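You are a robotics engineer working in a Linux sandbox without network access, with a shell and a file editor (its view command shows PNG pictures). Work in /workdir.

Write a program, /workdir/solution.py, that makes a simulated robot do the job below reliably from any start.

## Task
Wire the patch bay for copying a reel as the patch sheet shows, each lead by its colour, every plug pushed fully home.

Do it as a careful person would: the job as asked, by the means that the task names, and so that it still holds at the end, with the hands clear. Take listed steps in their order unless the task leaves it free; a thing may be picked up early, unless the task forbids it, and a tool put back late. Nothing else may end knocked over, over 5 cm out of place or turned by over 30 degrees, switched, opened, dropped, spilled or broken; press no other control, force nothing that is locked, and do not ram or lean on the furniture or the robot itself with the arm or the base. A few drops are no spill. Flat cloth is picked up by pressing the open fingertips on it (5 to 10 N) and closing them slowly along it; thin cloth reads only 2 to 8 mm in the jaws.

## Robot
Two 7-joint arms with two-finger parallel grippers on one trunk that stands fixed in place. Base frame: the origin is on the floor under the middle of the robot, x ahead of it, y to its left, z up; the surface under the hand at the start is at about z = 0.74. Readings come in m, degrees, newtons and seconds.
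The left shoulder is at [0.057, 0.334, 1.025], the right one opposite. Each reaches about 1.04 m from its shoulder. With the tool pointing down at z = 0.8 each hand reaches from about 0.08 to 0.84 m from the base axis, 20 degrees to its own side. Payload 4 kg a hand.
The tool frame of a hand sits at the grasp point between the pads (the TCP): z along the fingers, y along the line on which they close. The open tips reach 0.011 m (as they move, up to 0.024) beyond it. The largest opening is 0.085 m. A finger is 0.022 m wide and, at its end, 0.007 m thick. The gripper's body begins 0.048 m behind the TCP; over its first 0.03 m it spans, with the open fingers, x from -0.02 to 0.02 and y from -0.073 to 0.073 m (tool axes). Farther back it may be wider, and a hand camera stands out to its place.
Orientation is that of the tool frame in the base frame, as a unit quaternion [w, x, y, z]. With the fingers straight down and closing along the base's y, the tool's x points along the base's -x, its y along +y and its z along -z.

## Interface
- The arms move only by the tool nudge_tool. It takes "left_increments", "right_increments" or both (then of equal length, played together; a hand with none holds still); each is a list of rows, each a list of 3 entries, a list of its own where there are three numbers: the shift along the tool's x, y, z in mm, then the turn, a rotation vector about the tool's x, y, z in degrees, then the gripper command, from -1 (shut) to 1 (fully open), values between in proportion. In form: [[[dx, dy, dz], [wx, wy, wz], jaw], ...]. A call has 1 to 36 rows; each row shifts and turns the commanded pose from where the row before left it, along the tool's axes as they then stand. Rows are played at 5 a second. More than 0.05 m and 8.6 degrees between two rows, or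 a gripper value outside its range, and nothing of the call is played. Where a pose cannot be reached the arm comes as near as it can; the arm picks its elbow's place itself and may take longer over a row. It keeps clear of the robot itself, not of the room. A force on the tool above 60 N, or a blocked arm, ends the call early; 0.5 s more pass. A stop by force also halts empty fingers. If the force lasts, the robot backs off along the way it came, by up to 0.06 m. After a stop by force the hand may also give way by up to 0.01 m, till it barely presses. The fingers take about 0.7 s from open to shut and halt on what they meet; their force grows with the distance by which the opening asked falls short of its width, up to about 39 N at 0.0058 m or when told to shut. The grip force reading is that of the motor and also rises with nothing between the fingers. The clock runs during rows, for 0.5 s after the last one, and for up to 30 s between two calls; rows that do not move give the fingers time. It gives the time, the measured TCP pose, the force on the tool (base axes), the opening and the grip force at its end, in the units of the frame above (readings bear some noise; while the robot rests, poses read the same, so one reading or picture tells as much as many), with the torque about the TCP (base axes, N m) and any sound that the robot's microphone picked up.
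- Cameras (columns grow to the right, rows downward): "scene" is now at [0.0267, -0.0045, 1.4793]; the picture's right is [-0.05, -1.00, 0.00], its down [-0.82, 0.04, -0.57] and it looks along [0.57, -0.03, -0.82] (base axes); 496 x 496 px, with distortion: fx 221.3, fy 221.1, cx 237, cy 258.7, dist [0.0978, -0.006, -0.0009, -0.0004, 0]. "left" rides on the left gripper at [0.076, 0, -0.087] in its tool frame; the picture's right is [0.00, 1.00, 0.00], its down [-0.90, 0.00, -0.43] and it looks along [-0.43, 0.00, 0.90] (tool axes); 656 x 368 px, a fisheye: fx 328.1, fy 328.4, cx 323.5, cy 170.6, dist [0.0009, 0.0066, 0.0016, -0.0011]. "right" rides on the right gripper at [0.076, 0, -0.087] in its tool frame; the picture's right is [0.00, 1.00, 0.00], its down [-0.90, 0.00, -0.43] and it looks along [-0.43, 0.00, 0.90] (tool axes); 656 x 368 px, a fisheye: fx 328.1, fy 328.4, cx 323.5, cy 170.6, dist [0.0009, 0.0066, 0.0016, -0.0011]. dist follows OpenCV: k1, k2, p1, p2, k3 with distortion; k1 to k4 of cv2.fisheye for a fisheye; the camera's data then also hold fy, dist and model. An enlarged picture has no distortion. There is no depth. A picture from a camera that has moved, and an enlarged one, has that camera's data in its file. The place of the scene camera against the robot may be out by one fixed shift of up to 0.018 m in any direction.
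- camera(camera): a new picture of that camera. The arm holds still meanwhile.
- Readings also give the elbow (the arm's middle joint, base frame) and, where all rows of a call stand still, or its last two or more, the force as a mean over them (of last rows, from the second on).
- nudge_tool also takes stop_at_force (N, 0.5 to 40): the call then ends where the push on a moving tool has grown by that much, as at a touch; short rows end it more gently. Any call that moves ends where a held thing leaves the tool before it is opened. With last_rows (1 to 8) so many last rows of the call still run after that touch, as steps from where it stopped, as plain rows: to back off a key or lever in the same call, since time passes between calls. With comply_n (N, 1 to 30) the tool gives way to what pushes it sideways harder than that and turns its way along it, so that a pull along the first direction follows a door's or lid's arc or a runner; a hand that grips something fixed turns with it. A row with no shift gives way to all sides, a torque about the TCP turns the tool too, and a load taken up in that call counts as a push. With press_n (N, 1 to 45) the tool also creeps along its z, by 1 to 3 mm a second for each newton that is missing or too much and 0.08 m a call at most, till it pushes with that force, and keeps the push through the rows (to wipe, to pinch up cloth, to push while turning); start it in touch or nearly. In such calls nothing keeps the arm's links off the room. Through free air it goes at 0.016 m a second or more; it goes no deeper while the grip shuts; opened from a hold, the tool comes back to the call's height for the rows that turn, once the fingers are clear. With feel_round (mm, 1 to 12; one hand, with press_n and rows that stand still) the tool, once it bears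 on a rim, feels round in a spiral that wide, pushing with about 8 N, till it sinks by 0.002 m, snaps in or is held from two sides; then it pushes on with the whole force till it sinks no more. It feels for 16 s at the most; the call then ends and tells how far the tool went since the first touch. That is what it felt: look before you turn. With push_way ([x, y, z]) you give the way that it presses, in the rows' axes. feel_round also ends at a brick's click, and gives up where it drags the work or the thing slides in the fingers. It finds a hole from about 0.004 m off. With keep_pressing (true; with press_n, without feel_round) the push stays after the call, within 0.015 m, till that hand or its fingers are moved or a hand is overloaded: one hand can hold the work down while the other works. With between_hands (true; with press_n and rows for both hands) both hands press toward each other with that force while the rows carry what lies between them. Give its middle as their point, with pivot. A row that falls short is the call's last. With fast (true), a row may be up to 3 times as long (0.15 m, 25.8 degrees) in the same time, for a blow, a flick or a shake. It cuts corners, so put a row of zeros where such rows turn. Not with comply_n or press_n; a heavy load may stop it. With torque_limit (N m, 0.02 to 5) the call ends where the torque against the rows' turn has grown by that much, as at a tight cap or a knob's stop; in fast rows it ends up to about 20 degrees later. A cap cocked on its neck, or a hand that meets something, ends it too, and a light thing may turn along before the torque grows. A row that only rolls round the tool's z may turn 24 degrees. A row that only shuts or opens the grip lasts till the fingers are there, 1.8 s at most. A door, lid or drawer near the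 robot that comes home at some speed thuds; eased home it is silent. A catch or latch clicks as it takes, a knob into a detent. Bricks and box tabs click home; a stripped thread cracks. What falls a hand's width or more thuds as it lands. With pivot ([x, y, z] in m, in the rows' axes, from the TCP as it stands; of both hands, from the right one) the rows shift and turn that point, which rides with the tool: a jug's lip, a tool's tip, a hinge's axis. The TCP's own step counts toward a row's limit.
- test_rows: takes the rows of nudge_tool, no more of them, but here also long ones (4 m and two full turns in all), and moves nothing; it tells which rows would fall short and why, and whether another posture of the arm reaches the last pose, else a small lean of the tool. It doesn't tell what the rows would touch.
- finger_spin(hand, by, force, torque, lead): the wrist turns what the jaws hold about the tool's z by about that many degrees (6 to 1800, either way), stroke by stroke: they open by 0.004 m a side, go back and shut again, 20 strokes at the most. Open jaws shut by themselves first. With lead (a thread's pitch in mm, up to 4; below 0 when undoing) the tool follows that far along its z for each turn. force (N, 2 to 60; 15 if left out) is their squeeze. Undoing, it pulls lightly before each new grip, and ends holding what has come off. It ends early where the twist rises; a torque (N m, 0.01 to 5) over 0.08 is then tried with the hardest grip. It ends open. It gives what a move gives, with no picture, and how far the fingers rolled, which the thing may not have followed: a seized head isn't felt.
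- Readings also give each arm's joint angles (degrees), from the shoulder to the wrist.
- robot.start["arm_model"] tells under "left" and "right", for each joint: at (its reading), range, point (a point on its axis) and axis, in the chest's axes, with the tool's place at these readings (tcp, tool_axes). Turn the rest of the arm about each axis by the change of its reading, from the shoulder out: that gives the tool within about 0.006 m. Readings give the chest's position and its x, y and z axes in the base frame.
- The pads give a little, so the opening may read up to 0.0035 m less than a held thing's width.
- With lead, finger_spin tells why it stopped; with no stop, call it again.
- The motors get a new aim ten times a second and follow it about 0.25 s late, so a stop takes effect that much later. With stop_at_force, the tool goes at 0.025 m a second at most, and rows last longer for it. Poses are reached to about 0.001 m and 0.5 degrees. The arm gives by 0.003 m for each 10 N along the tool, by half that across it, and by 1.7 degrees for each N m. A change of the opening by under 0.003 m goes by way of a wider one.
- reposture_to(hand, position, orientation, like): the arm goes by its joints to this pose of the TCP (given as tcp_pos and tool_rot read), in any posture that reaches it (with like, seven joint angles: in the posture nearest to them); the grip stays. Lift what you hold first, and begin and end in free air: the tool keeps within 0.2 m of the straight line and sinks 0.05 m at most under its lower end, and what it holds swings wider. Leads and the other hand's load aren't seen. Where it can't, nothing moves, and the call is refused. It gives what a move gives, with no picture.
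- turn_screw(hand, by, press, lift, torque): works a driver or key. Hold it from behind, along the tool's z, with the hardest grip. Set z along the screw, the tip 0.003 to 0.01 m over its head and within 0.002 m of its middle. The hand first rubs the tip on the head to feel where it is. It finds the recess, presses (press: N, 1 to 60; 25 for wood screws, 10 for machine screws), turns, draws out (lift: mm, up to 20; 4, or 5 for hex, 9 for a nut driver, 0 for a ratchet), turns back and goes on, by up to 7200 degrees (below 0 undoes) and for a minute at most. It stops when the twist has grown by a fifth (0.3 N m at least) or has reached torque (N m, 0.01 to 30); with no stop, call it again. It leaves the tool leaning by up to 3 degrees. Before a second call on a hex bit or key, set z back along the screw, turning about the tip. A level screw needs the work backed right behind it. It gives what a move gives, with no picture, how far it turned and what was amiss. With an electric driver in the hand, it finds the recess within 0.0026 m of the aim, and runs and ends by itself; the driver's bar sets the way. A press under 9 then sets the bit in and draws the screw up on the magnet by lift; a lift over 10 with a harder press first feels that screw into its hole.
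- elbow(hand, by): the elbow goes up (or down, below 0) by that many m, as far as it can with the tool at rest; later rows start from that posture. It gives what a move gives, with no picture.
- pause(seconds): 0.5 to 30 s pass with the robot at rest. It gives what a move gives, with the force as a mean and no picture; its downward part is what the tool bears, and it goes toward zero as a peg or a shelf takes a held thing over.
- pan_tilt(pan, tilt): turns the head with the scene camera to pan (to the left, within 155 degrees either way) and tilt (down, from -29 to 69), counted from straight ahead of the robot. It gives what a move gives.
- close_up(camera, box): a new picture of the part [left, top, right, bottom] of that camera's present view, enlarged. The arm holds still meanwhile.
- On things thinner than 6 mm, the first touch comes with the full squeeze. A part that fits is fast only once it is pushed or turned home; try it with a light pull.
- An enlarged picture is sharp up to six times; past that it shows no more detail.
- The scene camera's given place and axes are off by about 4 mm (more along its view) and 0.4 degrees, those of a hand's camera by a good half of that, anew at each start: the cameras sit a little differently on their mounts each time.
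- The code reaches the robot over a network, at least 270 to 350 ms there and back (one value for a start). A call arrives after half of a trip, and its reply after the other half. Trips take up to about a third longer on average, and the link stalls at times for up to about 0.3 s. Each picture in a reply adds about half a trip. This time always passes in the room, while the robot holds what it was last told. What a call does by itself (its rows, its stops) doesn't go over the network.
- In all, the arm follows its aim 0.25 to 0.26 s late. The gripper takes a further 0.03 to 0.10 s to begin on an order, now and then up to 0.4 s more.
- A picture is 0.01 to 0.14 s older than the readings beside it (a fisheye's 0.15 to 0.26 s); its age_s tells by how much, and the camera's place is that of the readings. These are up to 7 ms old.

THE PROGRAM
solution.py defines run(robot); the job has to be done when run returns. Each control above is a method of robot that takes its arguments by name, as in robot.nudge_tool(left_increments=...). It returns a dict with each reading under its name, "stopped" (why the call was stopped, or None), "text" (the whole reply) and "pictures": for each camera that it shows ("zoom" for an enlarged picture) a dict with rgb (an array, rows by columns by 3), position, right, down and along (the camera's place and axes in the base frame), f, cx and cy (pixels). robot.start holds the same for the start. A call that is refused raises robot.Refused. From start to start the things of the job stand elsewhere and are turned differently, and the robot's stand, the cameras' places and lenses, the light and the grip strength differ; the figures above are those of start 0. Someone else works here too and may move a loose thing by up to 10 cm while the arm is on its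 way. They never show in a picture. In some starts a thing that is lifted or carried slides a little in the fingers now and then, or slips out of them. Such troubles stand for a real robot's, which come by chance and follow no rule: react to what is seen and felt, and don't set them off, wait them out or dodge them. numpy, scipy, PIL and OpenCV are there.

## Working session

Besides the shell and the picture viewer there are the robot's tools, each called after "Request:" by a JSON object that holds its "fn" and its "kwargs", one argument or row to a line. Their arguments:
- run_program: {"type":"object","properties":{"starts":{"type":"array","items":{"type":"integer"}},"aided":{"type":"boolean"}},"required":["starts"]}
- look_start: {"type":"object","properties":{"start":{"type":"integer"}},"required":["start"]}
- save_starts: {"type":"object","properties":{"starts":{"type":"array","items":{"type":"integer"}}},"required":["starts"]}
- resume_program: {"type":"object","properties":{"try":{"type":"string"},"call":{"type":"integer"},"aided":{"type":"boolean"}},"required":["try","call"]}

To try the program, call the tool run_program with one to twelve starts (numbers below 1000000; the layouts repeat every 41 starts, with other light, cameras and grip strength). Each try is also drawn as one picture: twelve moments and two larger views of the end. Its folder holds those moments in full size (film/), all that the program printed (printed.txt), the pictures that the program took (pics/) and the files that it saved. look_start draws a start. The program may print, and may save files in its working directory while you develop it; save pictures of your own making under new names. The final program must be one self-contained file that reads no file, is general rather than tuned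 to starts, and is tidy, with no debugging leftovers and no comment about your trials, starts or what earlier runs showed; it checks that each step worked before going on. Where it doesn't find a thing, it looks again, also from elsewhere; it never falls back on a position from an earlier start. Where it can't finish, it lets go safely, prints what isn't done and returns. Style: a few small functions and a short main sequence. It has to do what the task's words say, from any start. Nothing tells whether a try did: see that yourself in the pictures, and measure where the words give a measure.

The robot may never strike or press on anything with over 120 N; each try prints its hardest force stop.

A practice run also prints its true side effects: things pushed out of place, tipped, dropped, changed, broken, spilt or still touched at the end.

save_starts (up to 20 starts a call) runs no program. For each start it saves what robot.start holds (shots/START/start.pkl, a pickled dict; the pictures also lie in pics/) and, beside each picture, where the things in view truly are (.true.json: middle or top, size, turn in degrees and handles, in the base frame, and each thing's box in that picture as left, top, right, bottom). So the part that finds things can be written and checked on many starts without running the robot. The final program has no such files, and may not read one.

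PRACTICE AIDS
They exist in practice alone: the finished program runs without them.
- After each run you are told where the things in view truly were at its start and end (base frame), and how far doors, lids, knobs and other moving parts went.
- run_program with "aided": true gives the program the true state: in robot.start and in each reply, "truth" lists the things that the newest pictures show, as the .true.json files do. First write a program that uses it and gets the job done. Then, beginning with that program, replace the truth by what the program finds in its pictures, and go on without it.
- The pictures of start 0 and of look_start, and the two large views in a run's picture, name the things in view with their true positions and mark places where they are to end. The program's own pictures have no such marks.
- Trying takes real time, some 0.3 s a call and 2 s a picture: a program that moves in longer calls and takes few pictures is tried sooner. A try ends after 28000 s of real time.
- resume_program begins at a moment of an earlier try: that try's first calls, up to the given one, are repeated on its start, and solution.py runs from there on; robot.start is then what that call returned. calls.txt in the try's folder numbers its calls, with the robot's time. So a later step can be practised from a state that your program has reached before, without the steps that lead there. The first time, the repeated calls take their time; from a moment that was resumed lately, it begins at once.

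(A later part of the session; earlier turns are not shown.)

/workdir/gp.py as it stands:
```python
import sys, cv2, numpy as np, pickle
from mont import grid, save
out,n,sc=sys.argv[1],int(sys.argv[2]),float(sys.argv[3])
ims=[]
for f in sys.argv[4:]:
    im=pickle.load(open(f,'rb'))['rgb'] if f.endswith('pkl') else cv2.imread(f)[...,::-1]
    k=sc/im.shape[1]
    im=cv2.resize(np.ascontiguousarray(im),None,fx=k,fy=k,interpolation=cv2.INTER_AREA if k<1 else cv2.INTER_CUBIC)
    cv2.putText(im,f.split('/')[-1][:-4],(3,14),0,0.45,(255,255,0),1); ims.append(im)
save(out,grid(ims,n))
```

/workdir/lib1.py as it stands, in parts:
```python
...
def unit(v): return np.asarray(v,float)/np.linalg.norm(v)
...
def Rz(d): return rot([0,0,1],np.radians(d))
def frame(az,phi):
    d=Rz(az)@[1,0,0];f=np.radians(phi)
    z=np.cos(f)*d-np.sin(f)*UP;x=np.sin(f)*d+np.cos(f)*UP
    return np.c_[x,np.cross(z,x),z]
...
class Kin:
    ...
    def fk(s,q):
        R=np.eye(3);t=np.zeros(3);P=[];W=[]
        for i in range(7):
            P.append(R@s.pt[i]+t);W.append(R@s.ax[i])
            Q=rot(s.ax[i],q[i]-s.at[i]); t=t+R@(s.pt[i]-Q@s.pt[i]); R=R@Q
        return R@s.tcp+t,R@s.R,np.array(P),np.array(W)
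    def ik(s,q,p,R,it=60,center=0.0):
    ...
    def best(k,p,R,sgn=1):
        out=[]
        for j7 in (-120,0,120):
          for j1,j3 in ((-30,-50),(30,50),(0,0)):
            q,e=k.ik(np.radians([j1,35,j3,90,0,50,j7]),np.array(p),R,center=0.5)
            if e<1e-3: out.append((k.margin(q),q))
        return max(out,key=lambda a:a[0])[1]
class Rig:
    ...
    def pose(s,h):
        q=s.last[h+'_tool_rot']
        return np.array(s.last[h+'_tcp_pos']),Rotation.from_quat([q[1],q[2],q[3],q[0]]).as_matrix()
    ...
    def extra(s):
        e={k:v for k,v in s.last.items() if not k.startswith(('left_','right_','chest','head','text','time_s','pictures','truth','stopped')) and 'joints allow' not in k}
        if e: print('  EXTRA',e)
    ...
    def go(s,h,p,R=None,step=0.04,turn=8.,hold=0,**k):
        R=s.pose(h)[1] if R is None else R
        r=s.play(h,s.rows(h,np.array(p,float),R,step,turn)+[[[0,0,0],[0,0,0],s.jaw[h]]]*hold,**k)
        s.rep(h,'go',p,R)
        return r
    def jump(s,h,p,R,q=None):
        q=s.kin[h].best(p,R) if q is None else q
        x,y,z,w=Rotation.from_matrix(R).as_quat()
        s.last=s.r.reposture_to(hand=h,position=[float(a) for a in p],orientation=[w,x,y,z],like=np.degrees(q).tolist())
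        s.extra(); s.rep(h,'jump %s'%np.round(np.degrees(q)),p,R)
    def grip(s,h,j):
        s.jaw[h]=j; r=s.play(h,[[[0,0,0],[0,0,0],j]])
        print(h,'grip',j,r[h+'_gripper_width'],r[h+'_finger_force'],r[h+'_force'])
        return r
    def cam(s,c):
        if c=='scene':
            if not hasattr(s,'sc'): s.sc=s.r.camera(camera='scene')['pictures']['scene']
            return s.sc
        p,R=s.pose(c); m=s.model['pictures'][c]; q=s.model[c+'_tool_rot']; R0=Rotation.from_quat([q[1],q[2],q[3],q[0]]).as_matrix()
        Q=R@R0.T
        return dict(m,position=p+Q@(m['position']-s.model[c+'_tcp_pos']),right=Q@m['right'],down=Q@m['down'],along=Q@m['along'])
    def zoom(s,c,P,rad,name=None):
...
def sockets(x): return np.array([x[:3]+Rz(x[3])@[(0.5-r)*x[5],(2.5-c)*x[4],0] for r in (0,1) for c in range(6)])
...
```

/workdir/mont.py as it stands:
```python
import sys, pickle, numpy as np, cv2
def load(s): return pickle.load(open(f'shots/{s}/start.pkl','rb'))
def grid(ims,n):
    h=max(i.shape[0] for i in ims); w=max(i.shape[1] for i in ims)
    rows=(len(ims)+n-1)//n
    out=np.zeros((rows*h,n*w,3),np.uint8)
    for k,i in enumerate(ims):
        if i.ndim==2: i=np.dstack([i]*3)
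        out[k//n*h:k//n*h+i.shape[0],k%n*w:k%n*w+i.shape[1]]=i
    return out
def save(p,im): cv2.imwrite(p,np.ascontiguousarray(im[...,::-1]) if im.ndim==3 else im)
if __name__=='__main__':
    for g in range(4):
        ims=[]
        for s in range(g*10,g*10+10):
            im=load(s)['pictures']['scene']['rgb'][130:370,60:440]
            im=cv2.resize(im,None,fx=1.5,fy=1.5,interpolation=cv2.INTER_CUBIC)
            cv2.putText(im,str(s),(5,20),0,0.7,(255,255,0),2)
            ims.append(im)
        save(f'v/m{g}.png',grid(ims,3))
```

Request:
{"fn": "resume_program", "kwargs": {
  "try": "006_start0",
  "call": 22,
  "aided": true
}}

```text
start 0: the program ran to its end; ended at 116 s after 63 calls; force stops 0; side effects: dub plug red out is still touched; picture: runs/008_start0/film.png
truly, at the start (base frame, m): patch lead middle [0.495, 0.366, 0.743]; jack plug middle [0.473, 0.236, 0.747], turned 165.0 degrees; jack plug middle [0.517, 0.236, 0.747], turned 107.0 degrees; patch lead middle [0.424, -0.348, 0.743]; jack plug middle [0.415, -0.217, 0.747], turned 53.0 degrees; jack plug middle [0.459, -0.221, 0.747], turned 155.0 degrees; patch lead middle [0.359, 0.299, 0.743]; jack plug middle [0.372, 0.169, 0.747], turned 161.0 degrees; jack plug middle [0.415, 0.18, 0.747], turned 178.0 degrees; patch lead middle [0.512, -0.442, 0.743]; jack plug middle [0.485, -0.314, 0.747], turned 169.0 degrees; jack plug middle [0.529, -0.312, 0.747], turned 90.0 degrees; patch lead middle [0.627, 0.348, 0.743]; jack plug middle [0.582, 0.225, 0.747], turned 71.0 degrees; jack plug middle [0.625, 0.218, 0.747], turned 153.0 degrees; patch sheet middle [0.728, -0.297, 0.873], turned -102.0 degrees
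truly, at the end (base frame, m): patch lead middle [0.661, 0.114, 0.842]; jack plug middle [0.588, 0.079, 0.828], turned -137.0 degrees; jack plug middle [0.547, 0.149, 0.752], turned -104.0 degrees; patch lead middle [0.424, -0.348, 0.743]; jack plug middle [0.415, -0.217, 0.747], turned 53.0 degrees; jack plug middle [0.459, -0.221, 0.747], turned 155.0 degrees; patch lead middle [0.359, 0.299, 0.743]; jack plug middle [0.372, 0.169, 0.747], turned 161.0 degrees; jack plug middle [0.415, 0.18, 0.747], turned 178.0 degrees; patch lead middle [0.512, -0.442, 0.743]; jack plug middle [0.485, -0.314, 0.747], turned 169.0 degrees; jack plug middle [0.529, -0.312, 0.747], turned 90.0 degrees; patch lead middle [0.627, 0.348, 0.743]; jack plug middle [0.582, 0.225, 0.747], turned 145.0 degrees; jack plug middle [0.625, 0.218, 0.747], turned 141.0 degrees; patch sheet middle [0.728, -0.297, 0.873], turned -102.0 degrees
start [ 0.5 -2.9 -0.1] [0.3, -0.4, 1.3] [-0.03, 0.01, 0.01] 37.3 
at [-0. -0.  0.] [-0.4  0.4  2.1] [0.4, -0.2, 0.2] [0.01, -0.01, 0.01] 42.6 
    -> [-0.1  1.  -6.4] [-0.6, -0.2, -0.2] [-0.03, 0.05, -0.02] 45.0 
at [-0.7 -0.7  0. ] [-0.6 -0.9  4. ] [-0.1, 0.4, -0.2] [-0.02, 0.04, -0.01] 48.2 
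    -> [-0.2 -0.6 -1.2] [0.3, 0.9, 0.1] [0.01, 0.0, 0.04] 50.9 stopped in row 8 (le
at [ 0.7  0.7 -0. ] [1.  0.1 2. ] [0.3, -1.0, -1.1] [0.03, 0.01, -0.03] 56.1 
    -> [ 1.2  0.4 -1.5] [0.1, 0.2, 0.7] [0.02, 0.05, 0.0] 58.1 stopped in row 6 (le
at [ 0.7 -0.7  0. ] [ 0.9 -1.2  2.6] [0.2, 0.2, 0.0] [-0.04, 0.03, 0.05] 63.4 
    -> [ 1.1 -0.4 -1. ] [-0.9, 0.3, 0.8] [0.02, 0.05, 0.01] 65.3 stopped in row 6 (le
at [-0.7  0.7 -0. ] [-0.3  1.2  2.8] [0.4, -0.7, -0.4] [0.0, -0.01, 0.03] 70.6 
    -> [-0.6  1.1 -4.4] [1.3, -0.9, 0.5] [-0.05, -0.09, -0.04] 73.0 
at [-1.4 -1.4  0. ] [-1.7 -1.6  1.8] [-0.2, -0.5, 0.5] [0.0, 0.01, 0.04] 78.2 
    -> [-1.5 -1.6 -0.5] [0.1, 1.6, 1.7] [0.03, -0.02, 0.01] 80.3 stopped in row 7 (le
at [ 1.4  1.4 -0. ] [0.8 1.4 2.5] [1.0, 0.2, 0.1] [-0.02, 0.02, -0.03] 85.6 
    -> [ 0.5  1.7 -2.1] [-1.1, -1.6, 0.4] [0.0, 0.08, -0.02] 87.9 stopped in row 7 (le
at [ 1.4 -1.4  0. ] [ 0.2 -1.6  1.7] [0.5, -0.3, -0.3] [-0.02, 0.01, 0.0] 93.1 
    -> [ 1.6 -1.5 -0.2] [0.3, -0.2, 1.2] [0.02, 0.01, -0.02] 95.1 stopped in row 6 (le
at [-1.4  1.4 -0. ] [-0.8  0.8  1.9] [-0.1, 0.3, -0.2] [-0.01, 0.05, -0.02] 100.4 
    -> [-0.4  1.2 -6.3] [2.5, -0.9, 0.1] [-0.07, -0.05, -0.02] 103.0 stopped in row 8 (le
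at [-2.1 -2.1  0. ] [-2.3 -2.   3.6] [-0.2, -0.8, -0.2] [-0.01, 0.02, 0.01] 106.4 
    -> [-1.2 -1.4 -0.7] [-0.5, 0.1, 0.7] [0.03, -0.02, -0.02] 108.9 stopped in row 8 (le
at [ 2.1  2.1 -0. ] [2.8 2.6 1.8] [0.2, -1.2, 0.0] [-0.04, 0.03, 0.02] 114.1 
    -> [ 2.2  2.9 -0.4] [-0.6, 0.2, 0.2] [-0.01, 0.06, 0.0] 116.1 stopped in row 6 (le
```

```bash
cd /workdir; cat lib1.py > solution.py; cat >> solution.py <<'E'
def run(robot):
    g=Rig(robot)
    g.last=robot.pause(seconds=0.5)
    S=sockets(np.array([.5546+.00015,-.04135+.00085,.79,-.41,.047,.06]))
    g.jaw['left']=-1;tip=np.array([0.017,0,0.0586])
    def P():
        p,R=g.pose('left'); return (p+R@tip-S[0])*1000
    def T(s):
        print(s,np.round(P(),1),g.last['left_force'],g.last['left_wrist_torque'],g.last['time_s'],(g.last['stopped'] or '')[:20])
    def shift(v,n=1,**k):
        R=g.pose('left')[1]; g.last=robot.nudge_tool(left_increments=[[(R.T@v/n).tolist(),[0,0,0],g.jaw['left']]]*n,**k); g.extra()
    u=Rz(-135)@[1,0,0];v=Rz(-135)@[0,1,0]
    for off in [1.5*v,-1.5*v,2.2*v,1.5*u,-1.5*u,0*u]:
        shift(np.array([0,0,6-P()[2]]),2)
        for z in (4,3,2.5,2):
            e=off+[0,0,z]-P()
            if z<3 and np.hypot(*e[:2])<0.3: break
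            shift(e)
        T('at %s'%np.round(off,1))
        shift(np.array([0,0,-12.]),12,stop_at_force=9);T('    ->')
    g.zoom('left',S[0]+[0,0,0.03],0.05,'a0')
    for i in range(16):
        shift(np.array([0,0,-2.]),2);T('push')
        if g.last['left_force'][2]>25: break
    g.zoom('left',S[0]+[0,0,0.03],0.05,'a1')
    g.zoom('right',S[0]+[0,0,0.03],0.05,'a2')
E
```

```text
(no output)
```

Request:
{"fn": "resume_program", "kwargs": {
  "try": "006_start0",
  "call": 22,
  "aided": true
}}

```text
start 0: the program ran to its end; ended at 108 s after 56 calls; force stops 0; side effects: dub plug red out is still touched; picture: runs/009_start0/film.png
truly, at the start (base frame, m): patch lead middle [0.495, 0.366, 0.743]; jack plug middle [0.473, 0.236, 0.747], turned 165.0 degrees; jack plug middle [0.517, 0.236, 0.747], turned 107.0 degrees; patch lead middle [0.424, -0.348, 0.743]; jack plug middle [0.415, -0.217, 0.747], turned 53.0 degrees; jack plug middle [0.459, -0.221, 0.747], turned 155.0 degrees; patch lead middle [0.359, 0.299, 0.743]; jack plug middle [0.372, 0.169, 0.747], turned 161.0 degrees; jack plug middle [0.415, 0.18, 0.747], turned 178.0 degrees; patch lead middle [0.512, -0.442, 0.743]; jack plug middle [0.485, -0.314, 0.747], turned 169.0 degrees; jack plug middle [0.529, -0.312, 0.747], turned 90.0 degrees; patch lead middle [0.627, 0.348, 0.743]; jack plug middle [0.582, 0.225, 0.747], turned 71.0 degrees; jack plug middle [0.625, 0.218, 0.747], turned 153.0 degrees; patch sheet middle [0.728, -0.297, 0.873], turned -102.0 degrees
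truly, at the end (base frame, m): patch lead middle [0.66, 0.111, 0.828]; jack plug middle [0.585, 0.076, 0.798], turned -136.0 degrees; jack plug middle [0.546, 0.15, 0.751], turned -106.0 degrees; patch lead middle [0.424, -0.348, 0.743]; jack plug middle [0.415, -0.217, 0.747], turned 53.0 degrees; jack plug middle [0.459, -0.221, 0.747], turned 155.0 degrees; patch lead middle [0.359, 0.299, 0.743]; jack plug middle [0.372, 0.169, 0.747], turned 161.0 degrees; jack plug middle [0.415, 0.18, 0.747], turned 178.0 degrees; patch lead middle [0.512, -0.442, 0.743]; jack plug middle [0.485, -0.314, 0.747], turned 169.0 degrees; jack plug middle [0.529, -0.312, 0.747], turned 90.0 degrees; patch lead middle [0.627, 0.348, 0.743]; jack plug middle [0.582, 0.225, 0.747], turned 145.0 degrees; jack plug middle [0.625, 0.218, 0.747], turned 141.0 degrees; patch sheet middle [0.728, -0.297, 0.873], turned -102.0 degrees
at [ 1.1 -1.1  0. ] [ 1.  -0.8  2.3] [0.3, 0.5, 0.3] [0.01, -0.03, 0.02] 42.6 
    -> [-0.5  0.4 -9.5] [-0.4, 1.8, 1.0] [0.16, 0.06, 0.06] 45.8 
at [-1.1  1.1 -0. ] [-1.7  0.4  1.8] [-0.3, -0.1, -1.3] [-0.03, 0.0, -0.02] 51.1 
    -> [ -0.6   0.1 -10.7] [2.0, 0.7, 1.7] [0.02, -0.1, -0.02] 54.3 
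at [ 1.6 -1.6  0. ] [ 1.5 -1.1  2. ] [0.2, -0.1, -0.2] [-0.04, 0.01, 0.01] 59.5 
    -> [ 0.8 -0.4 -1.4] [-1.8, 0.7, 0.8] [-0.03, 0.06, 0.02] 62.4 stopped in row 10 (l
at [-1.1 -1.1  0. ] [-0.6 -0.9  2.6] [0.7, 0.5, 0.2] [-0.01, 0.0, -0.01] 67.6 
    -> [ -0.5   0.3 -10.2] [-0.7, 0.4, 1.0] [0.0, 0.03, 0.0] 70.8 
at [ 1.1  1.1 -0. ] [0.8 0.1 2.6] [0.2, 0.4, 0.0] [0.0, 0.01, -0.03] 76.0 
    -> [ 0.7  0.3 -2.2] [-0.5, -0.2, 0.3] [-0.02, 0.07, 0.0] 79.1 stopped in row 11 (l
at [-0. -0.  0.] [ 0.1 -1.1  1.9] [0.5, 0.1, -0.4] [-0.02, -0.01, -0.01] 84.4 
    -> [-0.   0.3 -9.7] [-2.4, 1.8, 1.9] [0.08, 0.16, 0.04] 87.6 
push [  0.1   0.3 -10.6] [-1.4, 2.4, 2.0] [0.11, 0.05, 0.01] 89.3 
push [  0.1   0.2 -12.3] [-3.2, 2.2, 4.3] [0.21, 0.11, 0.05] 90.5 
push [  0.2   0.4 -14.3] [-2.3, 2.1, 3.5] [0.2, 0.08, 0.08] 91.7 
push [  0.1   0.3 -17.4] [-3.3, 2.5, 3.6] [0.24, 0.1, 0.05] 92.9 
push [  0.1   0.4 -17.5] [-3.1, 2.7, 6.6] [0.22, 0.09, 0.03] 94.1 
push [  0.2   0.3 -18.1] [-4.2, 2.4, 8.3] [0.26, 0.09, 0.08] 95.3 
push [  0.1  -0.1 -19. ] [-4.6, 2.6, 10.4] [0.3, 0.1, 0.11] 96.6 
push [ -0.    0.  -19.8] [-5.4, 2.4, 11.7] [0.29, 0.11, 0.08] 97.8 
push [ -0.    0.2 -23. ] [-4.2, 2.4, 9.8] [0.26, 0.02, 0.07] 99.0 
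push [  0.3   0.1 -24.3] [-5.4, 3.4, 10.7] [0.31, 0.04, 0.09] 100.2 
push [  0.2  -0.  -26.3] [-5.8, 3.2, 11.4] [0.29, 0.08, 0.1] 101.4 
push [ -0.1   0.1 -28.3] [-5.5, 2.5, 11.5] [0.29, 0.05, 0.1] 102.6 
  EXTRA {'heard': 'snap'}
push [ -0.1  -0.2 -30.2] [-3.8, 2.8, 10.9] [0.31, 0.02, 0.05] 103.8 
push [ -0.1  -0.2 -30.3] [-6.9, 2.3, 12.8] [0.33, 0.02, 0.12] 105.0 
push [ -0.   -0.1 -30.3] [-7.3, 4.6, 15.0] [0.34, 0.05, 0.12] 106.2 
push [  0.   -0.1 -30.4] [-9.7, 5.7, 20.1] [0.42, 0.07, 0.16] 107.4
```

```bash
cd /workdir; cat lib1.py > solution.py; cat >> solution.py <<'E'
def run(robot):
    g=Rig(robot)
    g.last=robot.pause(seconds=0.5)
    g.jaw['left']=-1
    p,R=g.pose('left')
    g.go('left',p+[0,0,0.002],R)
    g.grip('left',-1+2*26/85)
    p,R=g.pose('left')
    g.go('left',p-0.06*R[:,2],R,step=0.01)
    g.go('left',[0.45,0.1,1.0],R,step=0.03)
    g.go('right',[0.4,-0.2,0.98],frame(60,20))
    # yellow
    phi=30;d=unit([0.009,-0.034,0]);az=np.degrees(np.arctan2(d[1],d[0]));R=frame(az,phi);F=np.array([.415,.18,.7475])+0.008*d
    G=F-0.0293*d;G[2]=0.74+0.022
    g.jaw['left']=-1+2*32/85
    g.jump('left',G+[0,0,0.1],R);g.grip('left',g.jaw['left'])
    g.zoom('scene',[0.55,0.1,0.8],0.2,'a0')
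    g.zoom('right',[0.6,0.1,0.82],0.2,'a1')
    g.go('left',G+[0,0,0.02],R,hold=2)
    g.go('left',G-[0,0,0.006],R,step=0.002,stop_at_force=3)
    g.grip('left',-1)
    g.jump('right',[0.45,-0.2,1.0],frame(100,-10))
    for i,z in enumerate((0.9,1.05,1.15,1.27)):
        g.go('left',[0.42,0.19,z],R,step=0.015,hold=2)
        g.zoom('right',[0.42,0.25,0.95],0.3,'b%d'%i)
    for i in range(4):
        r=robot.close_up(camera='right',box=[250,100,400,300])
        print([t['centre'] for t in r['truth'] if t['name']=='jack plug' and t['centre'][2]>0.76])
    g.last=robot.pause(seconds=3)
    g.zoom('right',[0.42,0.25,0.95],0.3,'b4')
    g.zoom('scene',[0.42,0.25,0.95],0.3,'b5')
    for i in range(4):
        r=robot.close_up(camera='right',box=[250,100,400,300])
        print([t['centre'] for t in r['truth'] if t['name']=='jack plug' and t['centre'][2]>0.76])
E
```

```text
(no output)
```

Request:
{"fn": "resume_program", "kwargs": {
  "try": "009_start0",
  "call": 78,
  "aided": true
}}

```text
start 0: the program crashed; ended at 134 s after 15 calls; force stops 0; side effects: dub plug yellow in is still touched; picture: runs/010_start0/film.png
truly, at the start (base frame, m): patch lead middle [0.495, 0.366, 0.743]; jack plug middle [0.473, 0.236, 0.747], turned 165.0 degrees; jack plug middle [0.517, 0.236, 0.747], turned 107.0 degrees; patch lead middle [0.424, -0.348, 0.743]; jack plug middle [0.415, -0.217, 0.747], turned 53.0 degrees; jack plug middle [0.459, -0.221, 0.747], turned 155.0 degrees; patch lead middle [0.359, 0.299, 0.743]; jack plug middle [0.372, 0.169, 0.747], turned 161.0 degrees; jack plug middle [0.415, 0.18, 0.747], turned 178.0 degrees; patch lead middle [0.512, -0.442, 0.743]; jack plug middle [0.485, -0.314, 0.747], turned 169.0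 degrees; jack plug middle [0.529, -0.312, 0.747], turned 90.0 degrees; patch lead middle [0.627, 0.348, 0.743]; jack plug middle [0.582, 0.225, 0.747], turned 71.0 degrees; jack plug middle [0.625, 0.218, 0.747], turned 153.0 degrees; patch sheet middle [0.728, -0.297, 0.873], turned -102.0 degrees
truly, at the end (base frame, m): patch lead middle [0.66, 0.111, 0.828]; jack plug middle [0.585, 0.076, 0.798], turned -136.0 degrees; jack plug middle [0.546, 0.15, 0.751], turned -106.0 degrees; patch lead middle [0.424, -0.348, 0.743]; jack plug middle [0.415, -0.217, 0.747], turned 53.0 degrees; jack plug middle [0.459, -0.221, 0.747], turned 155.0 degrees; patch lead middle [0.359, 0.299, 0.743]; jack plug middle [0.372, 0.169, 0.747], turned 154.0 degrees; jack plug middle [0.413, 0.18, 0.748], turned -170.0 degrees; patch lead middle [0.512, -0.442, 0.743]; jack plug middle [0.485, -0.314, 0.747], turned 169.0 degrees; jack plug middle [0.529, -0.312, 0.747], turned 90.0 degrees; patch lead middle [0.627, 0.348, 0.743]; jack plug middle [0.582, 0.225, 0.747], turned 145.0 degrees; jack plug middle [0.625, 0.218, 0.747], turned 141.0 degrees; patch sheet middle [0.728, -0.297, 0.873], turned -102.0 degrees
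left go [0.5751 0.0656 0.8207] err [-0.1  0.1 -2. ] deg [0. 0. 0.] F [-7.5, 4.8, 16.4] T [0.38, 0.0, 0.12] w 0.0148 J [ 25  55 -34  82  64  70  52] t 110.9
left grip -0.388235294117647 0.0263 0.1 [0.2, 0.7, -0.3]
left go [0.5533 0.0439 0.8702] err [ 1.7  1.  -9.8] deg [-0.8  0.6 -0.3] F [0.3, -1.1, 0.5] T [0.03, 0.0, -0.01] w 0.0263 J [ 27  51 -35  81  60  73  54] t 114.9
left go [0.45 0.1  1.  ] err [0.6 0.2 2.5] deg [-0.1 -0.  -0.2] F [-0.4, 0.2, 0.4] T [-0.01, 0.04, -0.02] w 0.0263 J [ 22  29 -43  94  49  81  56] t 117.1
right go [ 0.4  -0.2   0.98] err [-0.9 -0.1  0. ] deg [-0.2  0.3 -0.3] F [0.4, 0.7, -0.1] T [0.03, -0.02, -0.01] w 0.0852 J [-80  69 -87 145 -36  -3 114] t 119.4
left jump [-69.  75. -70. 131.  26.  14.  71.] [0.4095 0.2006 0.862 ] err [ 0.6 -0.1  0. ] deg [ 0.1 -0.  -0.3] F [0.4, 0.1, 0.6] T [-0.03, 0.01, 0.0] w 0.0263 J [-69  75 -71 131  27  15  71] t 124.6
left grip -0.24705882352941178 0.0325 0.1 [-0.1, -0.6, -0.8]
left go [0.4095 0.2006 0.782 ] err [ 2.3 -0.4 -2.9] deg [0.  0.1 0.1] F [0.3, 0.0, 0.1] T [0.0, 0.03, -0.01] w 0.0325 J [-66  84 -59 129  35   9  76] t 129.0
STOP stopped in row 12 (left hand): the force on the tool changed by as much as was asked; the commanded pose now lies on the row's line, as far along as the tool got
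left go [0.4095 0.2006 0.756 ] err [-2.   0.2  5.2] deg [0.  0.1 0.1] F [0.9, 0.8, 0.8] T [-0.02, -0.01, -0.03] w 0.0325 J [-66  86 -57 128  36   8  77] t 132.3
left grip -1 0.0148 39.3 [0.5, 0.1, 0.6]
Traceback (most recent call last):
  File "solution.py", line 143, in run
    g.jump('right',[0.45,-0.2,1.0],frame(100,-10))
    ~~~~~~^^^^^^^^^^^^^^^^^^^^^^^^^^^^^^^^^^^^^^^^
  File "solution.py", line 97, in jump
    s.last=s.r.reposture_to(hand=h,position=[float(a) for a in p],orientation=[w,x,y,z],like=np.degrees(q).tolist())
           ~~~~~~~~~~~~~~~~^^^^^^^^^^^^^^^^^^^^^^^^^^^^^^^^^^^^^^^^^^^^^^^^^^^^^^^^^^^^^^^^^^^^^^^^^^^^^^^^^^^^^^^^^
Refused: it found no way there; nothing moved
```

```bash
cd /workdir; cat lib1.py > solution.py; cat >> solution.py <<'E'
def run(robot):
    g=Rig(robot)
    g.last=robot.pause(seconds=0.5)
    g.jaw['left']=-1
    p,R=g.pose('left')
    g.go('right',[0.45,-0.25,1.0],frame(90,10))
    for i,z in enumerate((0.9,1.05,1.15,1.27)):
        g.go('left',[0.42,0.19,z],R,step=0.015,hold=2)
        g.zoom('right',[0.42,0.25,0.95],0.3,'b%d'%i)
    for i in range(4):
        r=robot.close_up(camera='right',box=[250,100,400,300])
        print([t['centre'] for t in r['truth'] if t['name']=='jack plug' and t['centre'][2]>0.76])
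    g.last=robot.pause(seconds=3)
    g.zoom('right',[0.42,0.25,0.95],0.3,'b4')
    g.zoom('scene',[0.42,0.25,0.95],0.3,'b5')
    for i in range(4):
        r=robot.close_up(camera='right',box=[250,100,400,300])
        print([t['centre'] for t in r['truth'] if t['name']=='jack plug' and t['centre'][2]>0.76])
E
```

```text
(no output)
```

Request:
{"fn": "resume_program", "kwargs": {
  "try": "010_start0",
  "call": 92,
  "aided": true
}}

```text
start 0: the program ran to its end; ended at 160 s after 22 calls; force stops 0; side effects: dub plug yellow in is still touched; picture: runs/011_start0/film.png
truly, at the start (base frame, m): patch lead middle [0.495, 0.366, 0.743]; jack plug middle [0.473, 0.236, 0.747], turned 165.0 degrees; jack plug middle [0.517, 0.236, 0.747], turned 107.0 degrees; patch lead middle [0.424, -0.348, 0.743]; jack plug middle [0.415, -0.217, 0.747], turned 53.0 degrees; jack plug middle [0.459, -0.221, 0.747], turned 155.0 degrees; patch lead middle [0.359, 0.299, 0.743]; jack plug middle [0.372, 0.169, 0.747], turned 161.0 degrees; jack plug middle [0.415, 0.18, 0.747], turned 178.0 degrees; patch lead middle [0.512, -0.442, 0.743]; jack plug middle [0.485, -0.314, 0.747], turned 169.0 degrees; jack plug middle [0.529, -0.312, 0.747], turned 90.0 degrees; patch lead middle [0.627, 0.348, 0.743]; jack plug middle [0.582, 0.225, 0.747], turned 71.0 degrees; jack plug middle [0.625, 0.218, 0.747], turned 153.0 degrees; patch sheet middle [0.728, -0.297, 0.873], turned -102.0 degrees
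truly, at the end (base frame, m): patch lead middle [0.66, 0.111, 0.828]; jack plug middle [0.585, 0.076, 0.798], turned -136.0 degrees; jack plug middle [0.546, 0.15, 0.751], turned -106.0 degrees; patch lead middle [0.424, -0.348, 0.743]; jack plug middle [0.415, -0.217, 0.747], turned 53.0 degrees; jack plug middle [0.459, -0.221, 0.747], turned 155.0 degrees; patch lead middle [0.413, 0.255, 1.094]; jack plug middle [0.397, 0.255, 0.876], turned 114.0 degrees; jack plug middle [0.425, 0.17, 1.255], turned -169.0 degrees; patch lead middle [0.512, -0.442, 0.743]; jack plug middle [0.485, -0.314, 0.747], turned 169.0 degrees; jack plug middle [0.529, -0.312, 0.747], turned 90.0 degrees; patch lead middle [0.627, 0.348, 0.743]; jack plug middle [0.582, 0.225, 0.747], turned 145.0 degrees; jack plug middle [0.625, 0.218, 0.747], turned 141.0 degrees; patch sheet middle [0.728, -0.297, 0.873], turned -102.0 degrees
right go [ 0.45 -0.25  1.  ] err [ 1.2 -0.4 -0.7] deg [-0.2  0.   0.1] F [1.2, 0.8, 0.1] T [0.01, 0.01, 0.11] w 0.0852 J [-70  76 -77 104  -9  57 102] t 136.9
left go [0.42 0.19 0.9 ] err [-1.4  0.4  1. ] deg [0.2 0.1 0.1] F [0.5, 0.4, -0.2] T [-0.02, -0.02, 0.0] w 0.0148 J [-68  71 -77 130  24  17  66] t 140.2
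left go [0.42 0.19 1.05] err [ 0.5  1.1 -0.2] deg [-0.2  0.   0.3] F [-0.1, 0.2, -1.0] T [-0.02, 0.0, -0.02] w 0.0148 J [-75  60 -99 121  11  34  58] t 143.8
left go [0.42 0.19 1.15] err [-0.9 -1.6  1.2] deg [-0.2  0.  -0.2] F [-0.6, 0.1, -0.1] T [-0.05, 0.02, 0.0] w 0.0148 J [ -78   53 -110  110    5   47   52] t 146.9
left go [0.42 0.19 1.27] err [-0.6  0.3 -0.2] deg [ 0.1 -0.  -0.2] F [-0.4, 0.2, 0.3] T [0.01, -0.01, -0.01] w 0.0148 J [ -78   45 -117   92    0   62   46] t 150.2
[[0.585, 0.076, 0.798], [0.395, 0.26, 0.876], [0.425, 0.17, 1.255]]
[[0.585, 0.076, 0.798], [0.405, 0.267, 0.877], [0.425, 0.17, 1.255]]
[[0.585, 0.076, 0.798], [0.385, 0.24, 0.876], [0.425, 0.17, 1.255]]
[[0.585, 0.076, 0.798], [0.4, 0.267, 0.876], [0.425, 0.17, 1.255]]
[[0.585, 0.076, 0.798], [0.397, 0.255, 0.876], [0.425, 0.17, 1.255]]
[[0.585, 0.076, 0.798], [0.397, 0.255, 0.876], [0.425, 0.17, 1.255]]
[[0.585, 0.076, 0.798], [0.397, 0.255, 0.876], [0.425, 0.17, 1.255]]
[[0.585, 0.076, 0.798], [0.397, 0.255, 0.876], [0.425, 0.17, 1.255]]
```

```bash
cd /workdir; python3 gp.py v/a.png 4 450 $(find runs/010_start0 runs/011_start0 -name '*.pkl' | sort)
```

```text
(no output)
```

View /workdir/v/a.png

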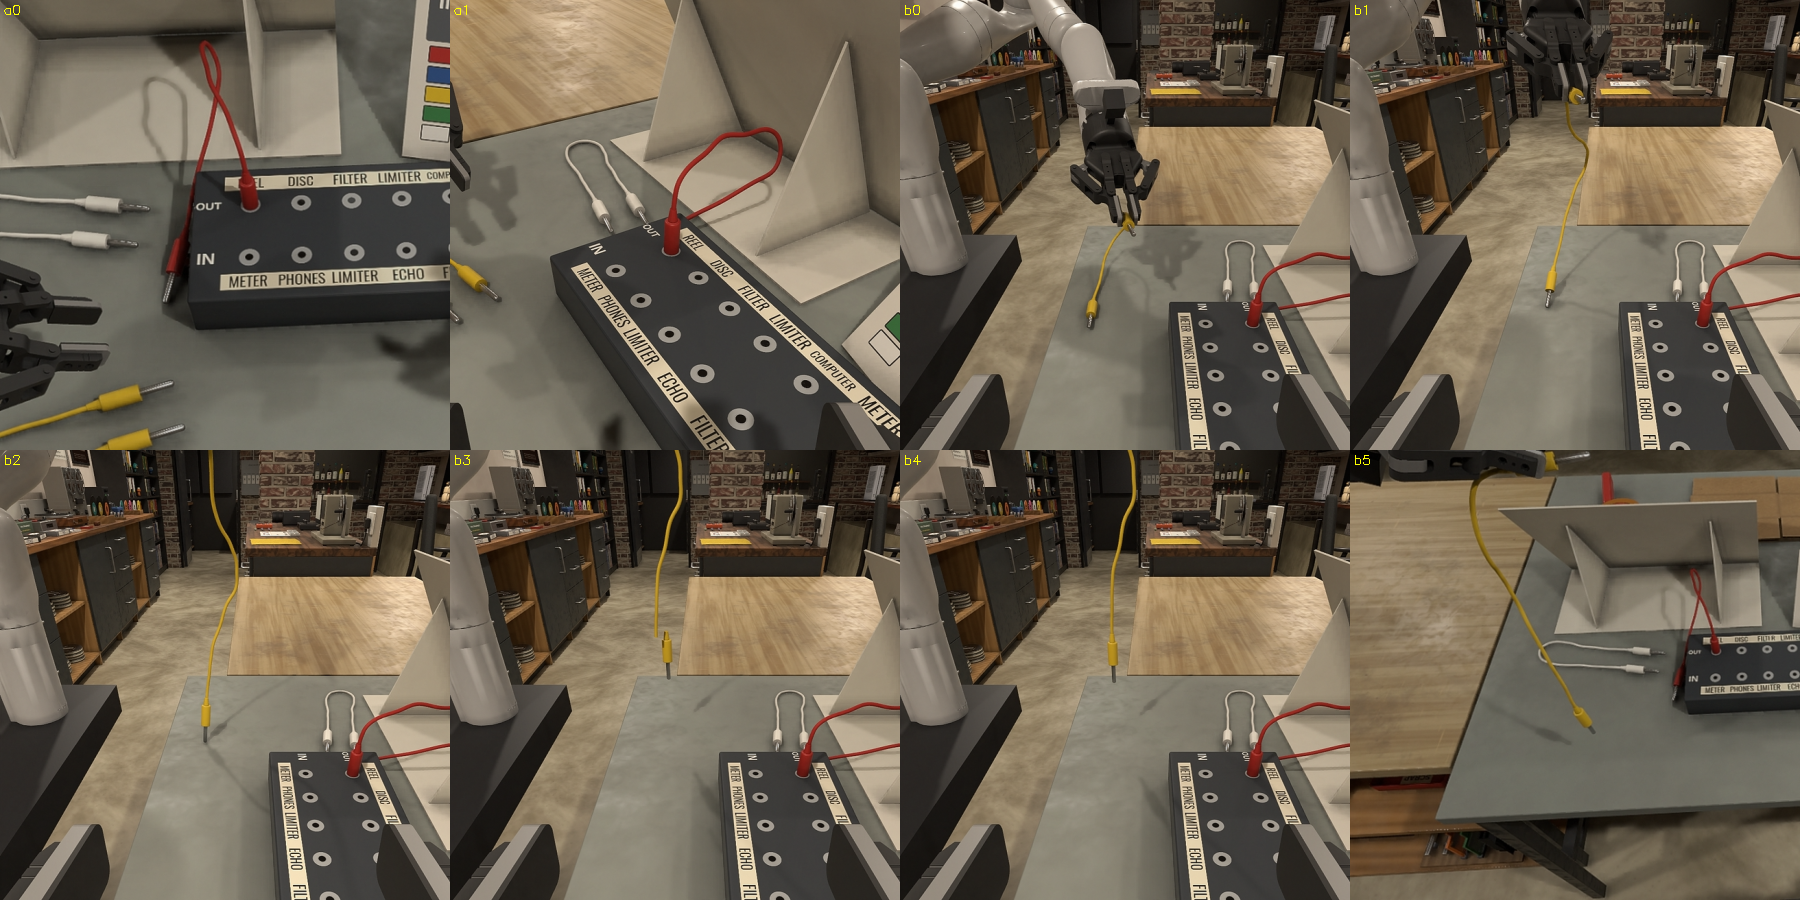

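```bash
cd /workdir; python3 - <<'E'
import pickle,numpy as np
from lib1 import *
S=[pickle.load(open(f'shots/{s}/start.pkl','rb')) for s in range(40)]
for k in ('left_tcp_pos','right_tcp_pos','left_joint angles','right_joint angles','head pan, tilt'):
    a=np.array([s[k] for s in S]);print(k,a.min(0),a.max(0))
a=np.array([s['pictures']['scene']['position'] for s in S]);print(a.min(0),a.max(0))
for h,sg in (('left',1),('right',-1)):
    k=Kin(S[0],h)
    for p,az,pi in (([0.35,0.45,1.1],-90,65),([0.3,0.5,1.1],-90,65),([0.4,0.5,1.1],-90,65),([0.3,0.55,1.1],-60,80),([0.4,0.45,1.1],-120,70)):
        q=k.best(np.array(p)*[1,sg,1],frame(az*sg,pi));print(h,p,az,pi,np.degrees(q).round(),k.fk(q)[2][[3,5]].round(2).tolist())
E
cat lib1.py > solution.py; cat >> solution.py <<'E'
def run(robot):
    g=Rig(robot); g.kin={h:Kin(robot.start,h) for h in g.jaw}; g.model=robot.start
    for h,sg in (('left',1),('right',-1)):
        p,R=g.pose(h)
        g.go(h,[min(p[0],0.45),p[1],max(p[2],1.1)],R)
        p,R=np.array([0.35,0.5*sg,1.1]),frame(-90*sg,70)
        q,_=g.kin[h].ik(np.radians([-50,30,-50,110,0,30,80]),p,R)
        try: g.jump(h,p,R,q)
        except robot.Refused as e: print('REFUSED',e)
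    robot.pan_tilt(pan=0,tilt=52)
    pickle.dump(g.cam('scene'),open('scene.pkl','wb'))
    g.zoom('scene',[0.6,-0.05,0.79],0.28,'bay')
    g.zoom('scene',[0.72,-0.3,0.87],0.33,'sheet')
    g.zoom('scene',[0.52,0.22,0.74],0.28,'left')
    g.zoom('scene',[0.52,-0.3,0.74],0.28,'right')
E
```

```text
left_tcp_pos [0.4203 0.0938 0.9982] [0.5444 0.4405 1.104 ]
right_tcp_pos [ 0.4024 -0.3142  0.9996] [ 0.5337 -0.0572  1.0985]
left_joint angles [ -55.3  -45.8  -93.1   71.3  -26.5   72.2 -159.9] [138.7  39.2  83.3  93.3  45.7  95.1 163.5]
right_joint angles [-49.7  16.2 -90.   69.7   6.3  74.7 136.2] [ 25.5  38.3 -14.   92.3  38.4  91.1 145.9]
head pan, tilt [-16.   38.1] [ 8.5 68.8]
[ 0.0068 -0.021   1.462 ] [0.0443 0.0125 1.5071]
left [0.35, 0.45, 1.1] -90 65 [-93.  34. -88.  89.   9.  92.  95.] [[0.04, 0.56, 1.38], [0.35, 0.58, 1.38]]
left [0.3, 0.5, 1.1] -90 65 [-95.  19. -60.  89.  -4.  96. 125.] [[0.04, 0.46, 1.42], [0.3, 0.63, 1.38]]
left [0.4, 0.5, 1.1] -90 65 [-73.  28. -52.  76.  -2.  96. 113.] [[0.11, 0.51, 1.4], [0.4, 0.63, 1.38]]
left [0.3, 0.55, 1.1] -60 80 [-112.   16.  -77.   92.    5.   86.   95.] [[0.01, 0.43, 1.43], [0.27, 0.6, 1.4]]
left [0.4, 0.45, 1.1] -120 70 [-58.  25. -48.  76.   3. 100. 131.] [[0.14, 0.48, 1.41], [0.45, 0.54, 1.39]]
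right [0.35, 0.45, 1.1] -90 65 [-93.  34. -88.  89.   9.  92.  95.] [[0.04, -0.56, 1.38], [0.35, -0.58, 1.38]]
right [0.3, 0.5, 1.1] -90 65 [-95.  19. -60.  89.  -4.  96. 125.] [[0.04, -0.46, 1.42], [0.3, -0.63, 1.38]]
right [0.4, 0.5, 1.1] -90 65 [-73.  28. -52.  76.  -2.  96. 113.] [[0.11, -0.51, 1.4], [0.4, -0.63, 1.38]]
right [0.3, 0.55, 1.1] -60 80 [-112.   16.  -77.   92.    5.   86.   95.] [[0.01, -0.43, 1.43], [0.27, -0.6, 1.4]]
right [0.4, 0.45, 1.1] -120 70 [-58.  25. -48.  76.   3. 100. 131.] [[0.14, -0.48, 1.41], [0.45, -0.54, 1.39]]
```

Request:
{"fn": "run_program", "kwargs": {
  "starts": [1,4,14],
  "aided": true
}}

```text
start 1: the program ran to its end; ended at 27 s after 10 calls; force stops 0; side effects: none; picture: runs/012_start1/film.png
truly, at the start (base frame, m): patch lead middle [0.551, 0.414, 0.743]; jack plug middle [0.585, 0.287, 0.747], turned -170.0 degrees; jack plug middle [0.625, 0.305, 0.747], turned 138.0 degrees; patch lead middle [0.491, -0.157, 0.743]; jack plug middle [0.453, -0.031, 0.747], turned 66.0 degrees; jack plug middle [0.497, -0.026, 0.747], turned 168.0 degrees; patch lead middle [0.469, 0.414, 0.743]; jack plug middle [0.439, 0.286, 0.747], turned 150.0 degrees; jack plug middle [0.483, 0.284, 0.747], turned 152.0 degrees; patch lead middle [0.705, -0.305, 0.743]; jack plug middle [0.643, -0.191, 0.747], turned -169.0 degrees; jack plug middle [0.684, -0.175, 0.747], turned 151.0 degrees; patch lead middle [0.737, 0.419, 0.743]; jack plug middle [0.709, 0.291, 0.747], turned 79.0 degrees; jack plug middle [0.753, 0.289, 0.747], turned 161.0 degrees
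truly, at the end (base frame, m): patch lead middle [0.551, 0.414, 0.743]; jack plug middle [0.585, 0.287, 0.747], turned -170.0 degrees; jack plug middle [0.625, 0.305, 0.747], turned 138.0 degrees; patch lead middle [0.491, -0.157, 0.743]; jack plug middle [0.453, -0.031, 0.747], turned 66.0 degrees; jack plug middle [0.497, -0.026, 0.747], turned 168.0 degrees; patch lead middle [0.469, 0.414, 0.743]; jack plug middle [0.439, 0.286, 0.747], turned 150.0 degrees; jack plug middle [0.483, 0.284, 0.747], turned 152.0 degrees; patch lead middle [0.705, -0.305, 0.743]; jack plug middle [0.643, -0.191, 0.747], turned -169.0 degrees; jack plug middle [0.684, -0.175, 0.747], turned 151.0 degrees; patch lead middle [0.737, 0.419, 0.743]; jack plug middle [0.709, 0.291, 0.747], turned 79.0 degrees; jack plug middle [0.753, 0.289, 0.747], turned 161.0 degrees
left go [0.45  0.339 1.1  ] err [-0.1  0.6  1.1] deg [-0.1 -0.3  0. ] F [-0.6, -1.0, -0.5] T [-0.02, -0.02, -0.01] w 0.0851 J [  43   14   59   86  -12   86 -164] t 1.1
left jump [-88.  23. -65.  85.   3.  93. 113.] [0.35 0.5  1.1 ] err [-0.1  0.   0.1] deg [ 0.   0.1 -0. ] F [0.8, 0.3, -0.6] T [0.01, -0.01, -0.01] w 0.0851 J [-87  23 -64  84   2  93 114] t 16.1
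right go [ 0.4473 -0.1069  1.1   ] err [ 0.5 -1.6 -0.1] deg [ 0.1 -0.1  0. ] F [-0.1, -0.2, -1.0] T [0.0, -0.01, 0.01] w 0.0853 J [  8  21 -33  74  11  88 140] t 17.3
right jump [-88.  23. -65.  85.   3.  93. 113.] [ 0.35 -0.5   1.1 ] err [0.3 0.3 0. ] deg [ 0.  -0.   0.1] F [0.0, -0.1, -0.5] T [-0.03, 0.0, 0.02] w 0.0853 J [-87  22 -63  85   2  93 114] t 22.5

start 4: the program ran to its end; ended at 15 s after 10 calls; force stops 0; side effects: none; picture: runs/012_start4/film.png
truly, at the start (base frame, m): patch lead middle [0.551, 0.197, 0.743]; jack plug middle [0.561, 0.066, 0.747], turned 76.0 degrees; jack plug middle [0.604, 0.077, 0.747], turned 135.0 degrees; patch lead middle [0.565, -0.306, 0.743]; jack plug middle [0.478, -0.212, 0.747], turned 175.0 degrees; jack plug middle [0.512, -0.184, 0.747], turned -170.0 degrees; patch lead middle [0.54, 0.061, 0.743]; jack plug middle [0.518, -0.047, 0.747], turned 45.0 degrees; jack plug middle [0.557, -0.068, 0.747], turned 140.0 degrees; patch lead middle [0.622, -0.544, 0.743]; jack plug middle [0.611, -0.413, 0.747], turned 162.0 degrees; jack plug middle [0.654, -0.416, 0.747], turned 84.0 degrees; patch lead middle [0.721, 0.231, 0.743]; jack plug middle [0.658, 0.116, 0.747], turned 63.0 degrees; jack plug middle [0.7, 0.102, 0.747], turned 145.0 degrees; patch sheet middle [0.832, -0.414, 0.873], turned -99.0 degrees
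truly, at the end (base frame, m): patch lead middle [0.551, 0.197, 0.743]; jack plug middle [0.561, 0.066, 0.747], turned 76.0 degrees; jack plug middle [0.604, 0.077, 0.747], turned 135.0 degrees; patch lead middle [0.565, -0.306, 0.743]; jack plug middle [0.478, -0.212, 0.747], turned 175.0 degrees; jack plug middle [0.512, -0.184, 0.747], turned -170.0 degrees; patch lead middle [0.54, 0.061, 0.743]; jack plug middle [0.518, -0.047, 0.747], turned 45.0 degrees; jack plug middle [0.557, -0.068, 0.747], turned 140.0 degrees; patch lead middle [0.622, -0.544, 0.743]; jack plug middle [0.611, -0.413, 0.747], turned 162.0 degrees; jack plug middle [0.654, -0.416, 0.747], turned 84.0 degrees; patch lead middle [0.721, 0.231, 0.743]; jack plug middle [0.658, 0.116, 0.747], turned 63.0 degrees; jack plug middle [0.7, 0.102, 0.747], turned 145.0 degrees
left go [0.4306 0.1608 1.1   ] err [-0.1 -0.1  1. ] deg [-0.1 -0.1  0. ] F [0.4, 0.3, 0.2] T [0.0, 0.03, -0.01] w 0.0851 J [ -5  17 -41  81  11  86 145] t 1.1
left jump [-88.  23. -65.  85.   3.  93. 113.] [0.35 0.5  1.1 ] err [ 0.2 -0.5  0.2] deg [-0.1  0.2 -0. ] F [0.4, -0.7, -0.4] T [0.04, 0.02, 0.01] w 0.0851 J [-87  23 -64  84   2  93 113] t 5.8
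right go [ 0.45   -0.2202  1.1   ] err [-1.3 -1.   0.8] deg [-0.1 -0.2 -0. ] F [-0.5, -0.2, -0.4] T [0.03, 0.0, -0.04] w 0.0852 J [-28  24 -68  81  22  89 142] t 7.0
right jump [-88.  23. -65.  85.   3.  93. 113.] [ 0.35 -0.5   1.1 ] err [ 0.2 -0.1 -0.3] deg [ 0. -0.  0.] F [0.5, -0.8, 1.0] T [0.0, 0.01, 0.0] w 0.0852 J [-87  23 -63  85   2  93 114] t 10.6

start 14: the program ran to its end; ended at 23 s after 10 calls; force stops 0; side effects: none; picture: runs/012_start14/film.png
truly, at the start (base frame, m): patch lead middle [0.683, 0.486, 0.745]; jack plug middle [0.632, 0.368, 0.747], turned 159.0 degrees; jack plug middle [0.653, 0.359, 0.748], turned -176.0 degrees; patch lead middle [0.47, -0.211, 0.742]; jack plug middle [0.503, -0.084, 0.747], turned -24.0 degrees; jack plug middle [0.543, -0.103, 0.747], turned -24.0 degrees; patch lead middle [0.491, 0.262, 0.743]; jack plug middle [0.531, 0.137, 0.747], turned -164.0 degrees; jack plug middle [0.57, 0.158, 0.747], turned -163.0 degrees; patch lead middle [0.666, -0.268, 0.743]; jack plug middle [0.622, -0.144, 0.747], turned 177.0 degrees; jack plug middle [0.666, -0.136, 0.747], turned 97.0 degrees; patch lead middle [0.664, 0.415, 0.75]; jack plug middle [0.724, 0.314, 0.75], turned -130.0 degrees; jack plug middle [0.755, 0.317, 0.747], turned -133.0 degrees
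truly, at the end (base frame, m): patch lead middle [0.683, 0.486, 0.745]; jack plug middle [0.632, 0.368, 0.747], turned 159.0 degrees; jack plug middle [0.653, 0.359, 0.748], turned -176.0 degrees; patch lead middle [0.47, -0.211, 0.742]; jack plug middle [0.503, -0.084, 0.747], turned -24.0 degrees; jack plug middle [0.543, -0.103, 0.747], turned -24.0 degrees; patch lead middle [0.491, 0.262, 0.743]; jack plug middle [0.531, 0.137, 0.747], turned -164.0 degrees; jack plug middle [0.57, 0.158, 0.747], turned -163.0 degrees; patch lead middle [0.666, -0.268, 0.743]; jack plug middle [0.622, -0.144, 0.747], turned 177.0 degrees; jack plug middle [0.666, -0.136, 0.747], turned 97.0 degrees; patch lead middle [0.664, 0.415, 0.75]; jack plug middle [0.724, 0.314, 0.75], turned -130.0 degrees; jack plug middle [0.755, 0.317, 0.747], turned -133.0 degrees
left go [0.45   0.2647 1.1   ] err [-0.4  0.2 -0.7] deg [-0.1 -0.1 -0. ] F [0.7, 0.6, -0.7] T [-0.03, 0.04, 0.01] w 0.0854 J [136 -41  78  86  41 101 128] t 1.1
left jump [-88.  23. -65.  85.   3.  93. 113.] [0.35 0.5  1.1 ] err [-0.3 -0.3  0. ] deg [ 0.4 -0.1 -0.1] F [-0.9, -0.4, -0.6] T [0.03, -0.03, -0.02] w 0.0854 J [-87  22 -64  85   2  93 114] t 12.0
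right go [ 0.45   -0.0852  1.1   ] err [-0.3 -0.7  0.3] deg [0. 0. 0.] F [-0.7, -0.4, -0.7] T [0.0, -0.03, -0.01] w 0.0853 J [ 18  22 -23  71   8  89 141] t 13.0
right jump [-88.  23. -65.  85.   3.  93. 113.] [ 0.35 -0.5   1.1 ] err [ 0.3  0.  -0.2] deg [-0.2  0.2  0.1] F [-0.8, -0.1, -0.4] T [-0.03, -0.03, 0.0] w 0.0853 J [-87  23 -64  85   2  93 113] t 18.6
```

```bash
cd /workdir; python3 gp.py v/a.png 5 380 $(for s in 1 4 14; do for n in scene bay sheet left right; do echo runs/012_start$s/$n.pkl; done; done); python3 - <<'E'
import json,numpy as np
for s in range(40):
    T=json.load(open(f'shots/{s}/pics/000_scene.true.json'))['things']
    P=np.array([t['centre'] for t in T if t['name']=='jack plug'])
    D=np.linalg.norm(P[:,None]-P[None],axis=2)+np.eye(10)
    if D.min()<0.04: print(s,[(i,j,int(D[i,j]*1000)) for i in range(10) for j in range(i) if D[i,j]<0.04],end='; ')
E
```

```text
14 [(1, 0, 22), (9, 8, 31)]; 34 [(9, 8, 28)]; 35 [(1, 0, 33)]; 
```

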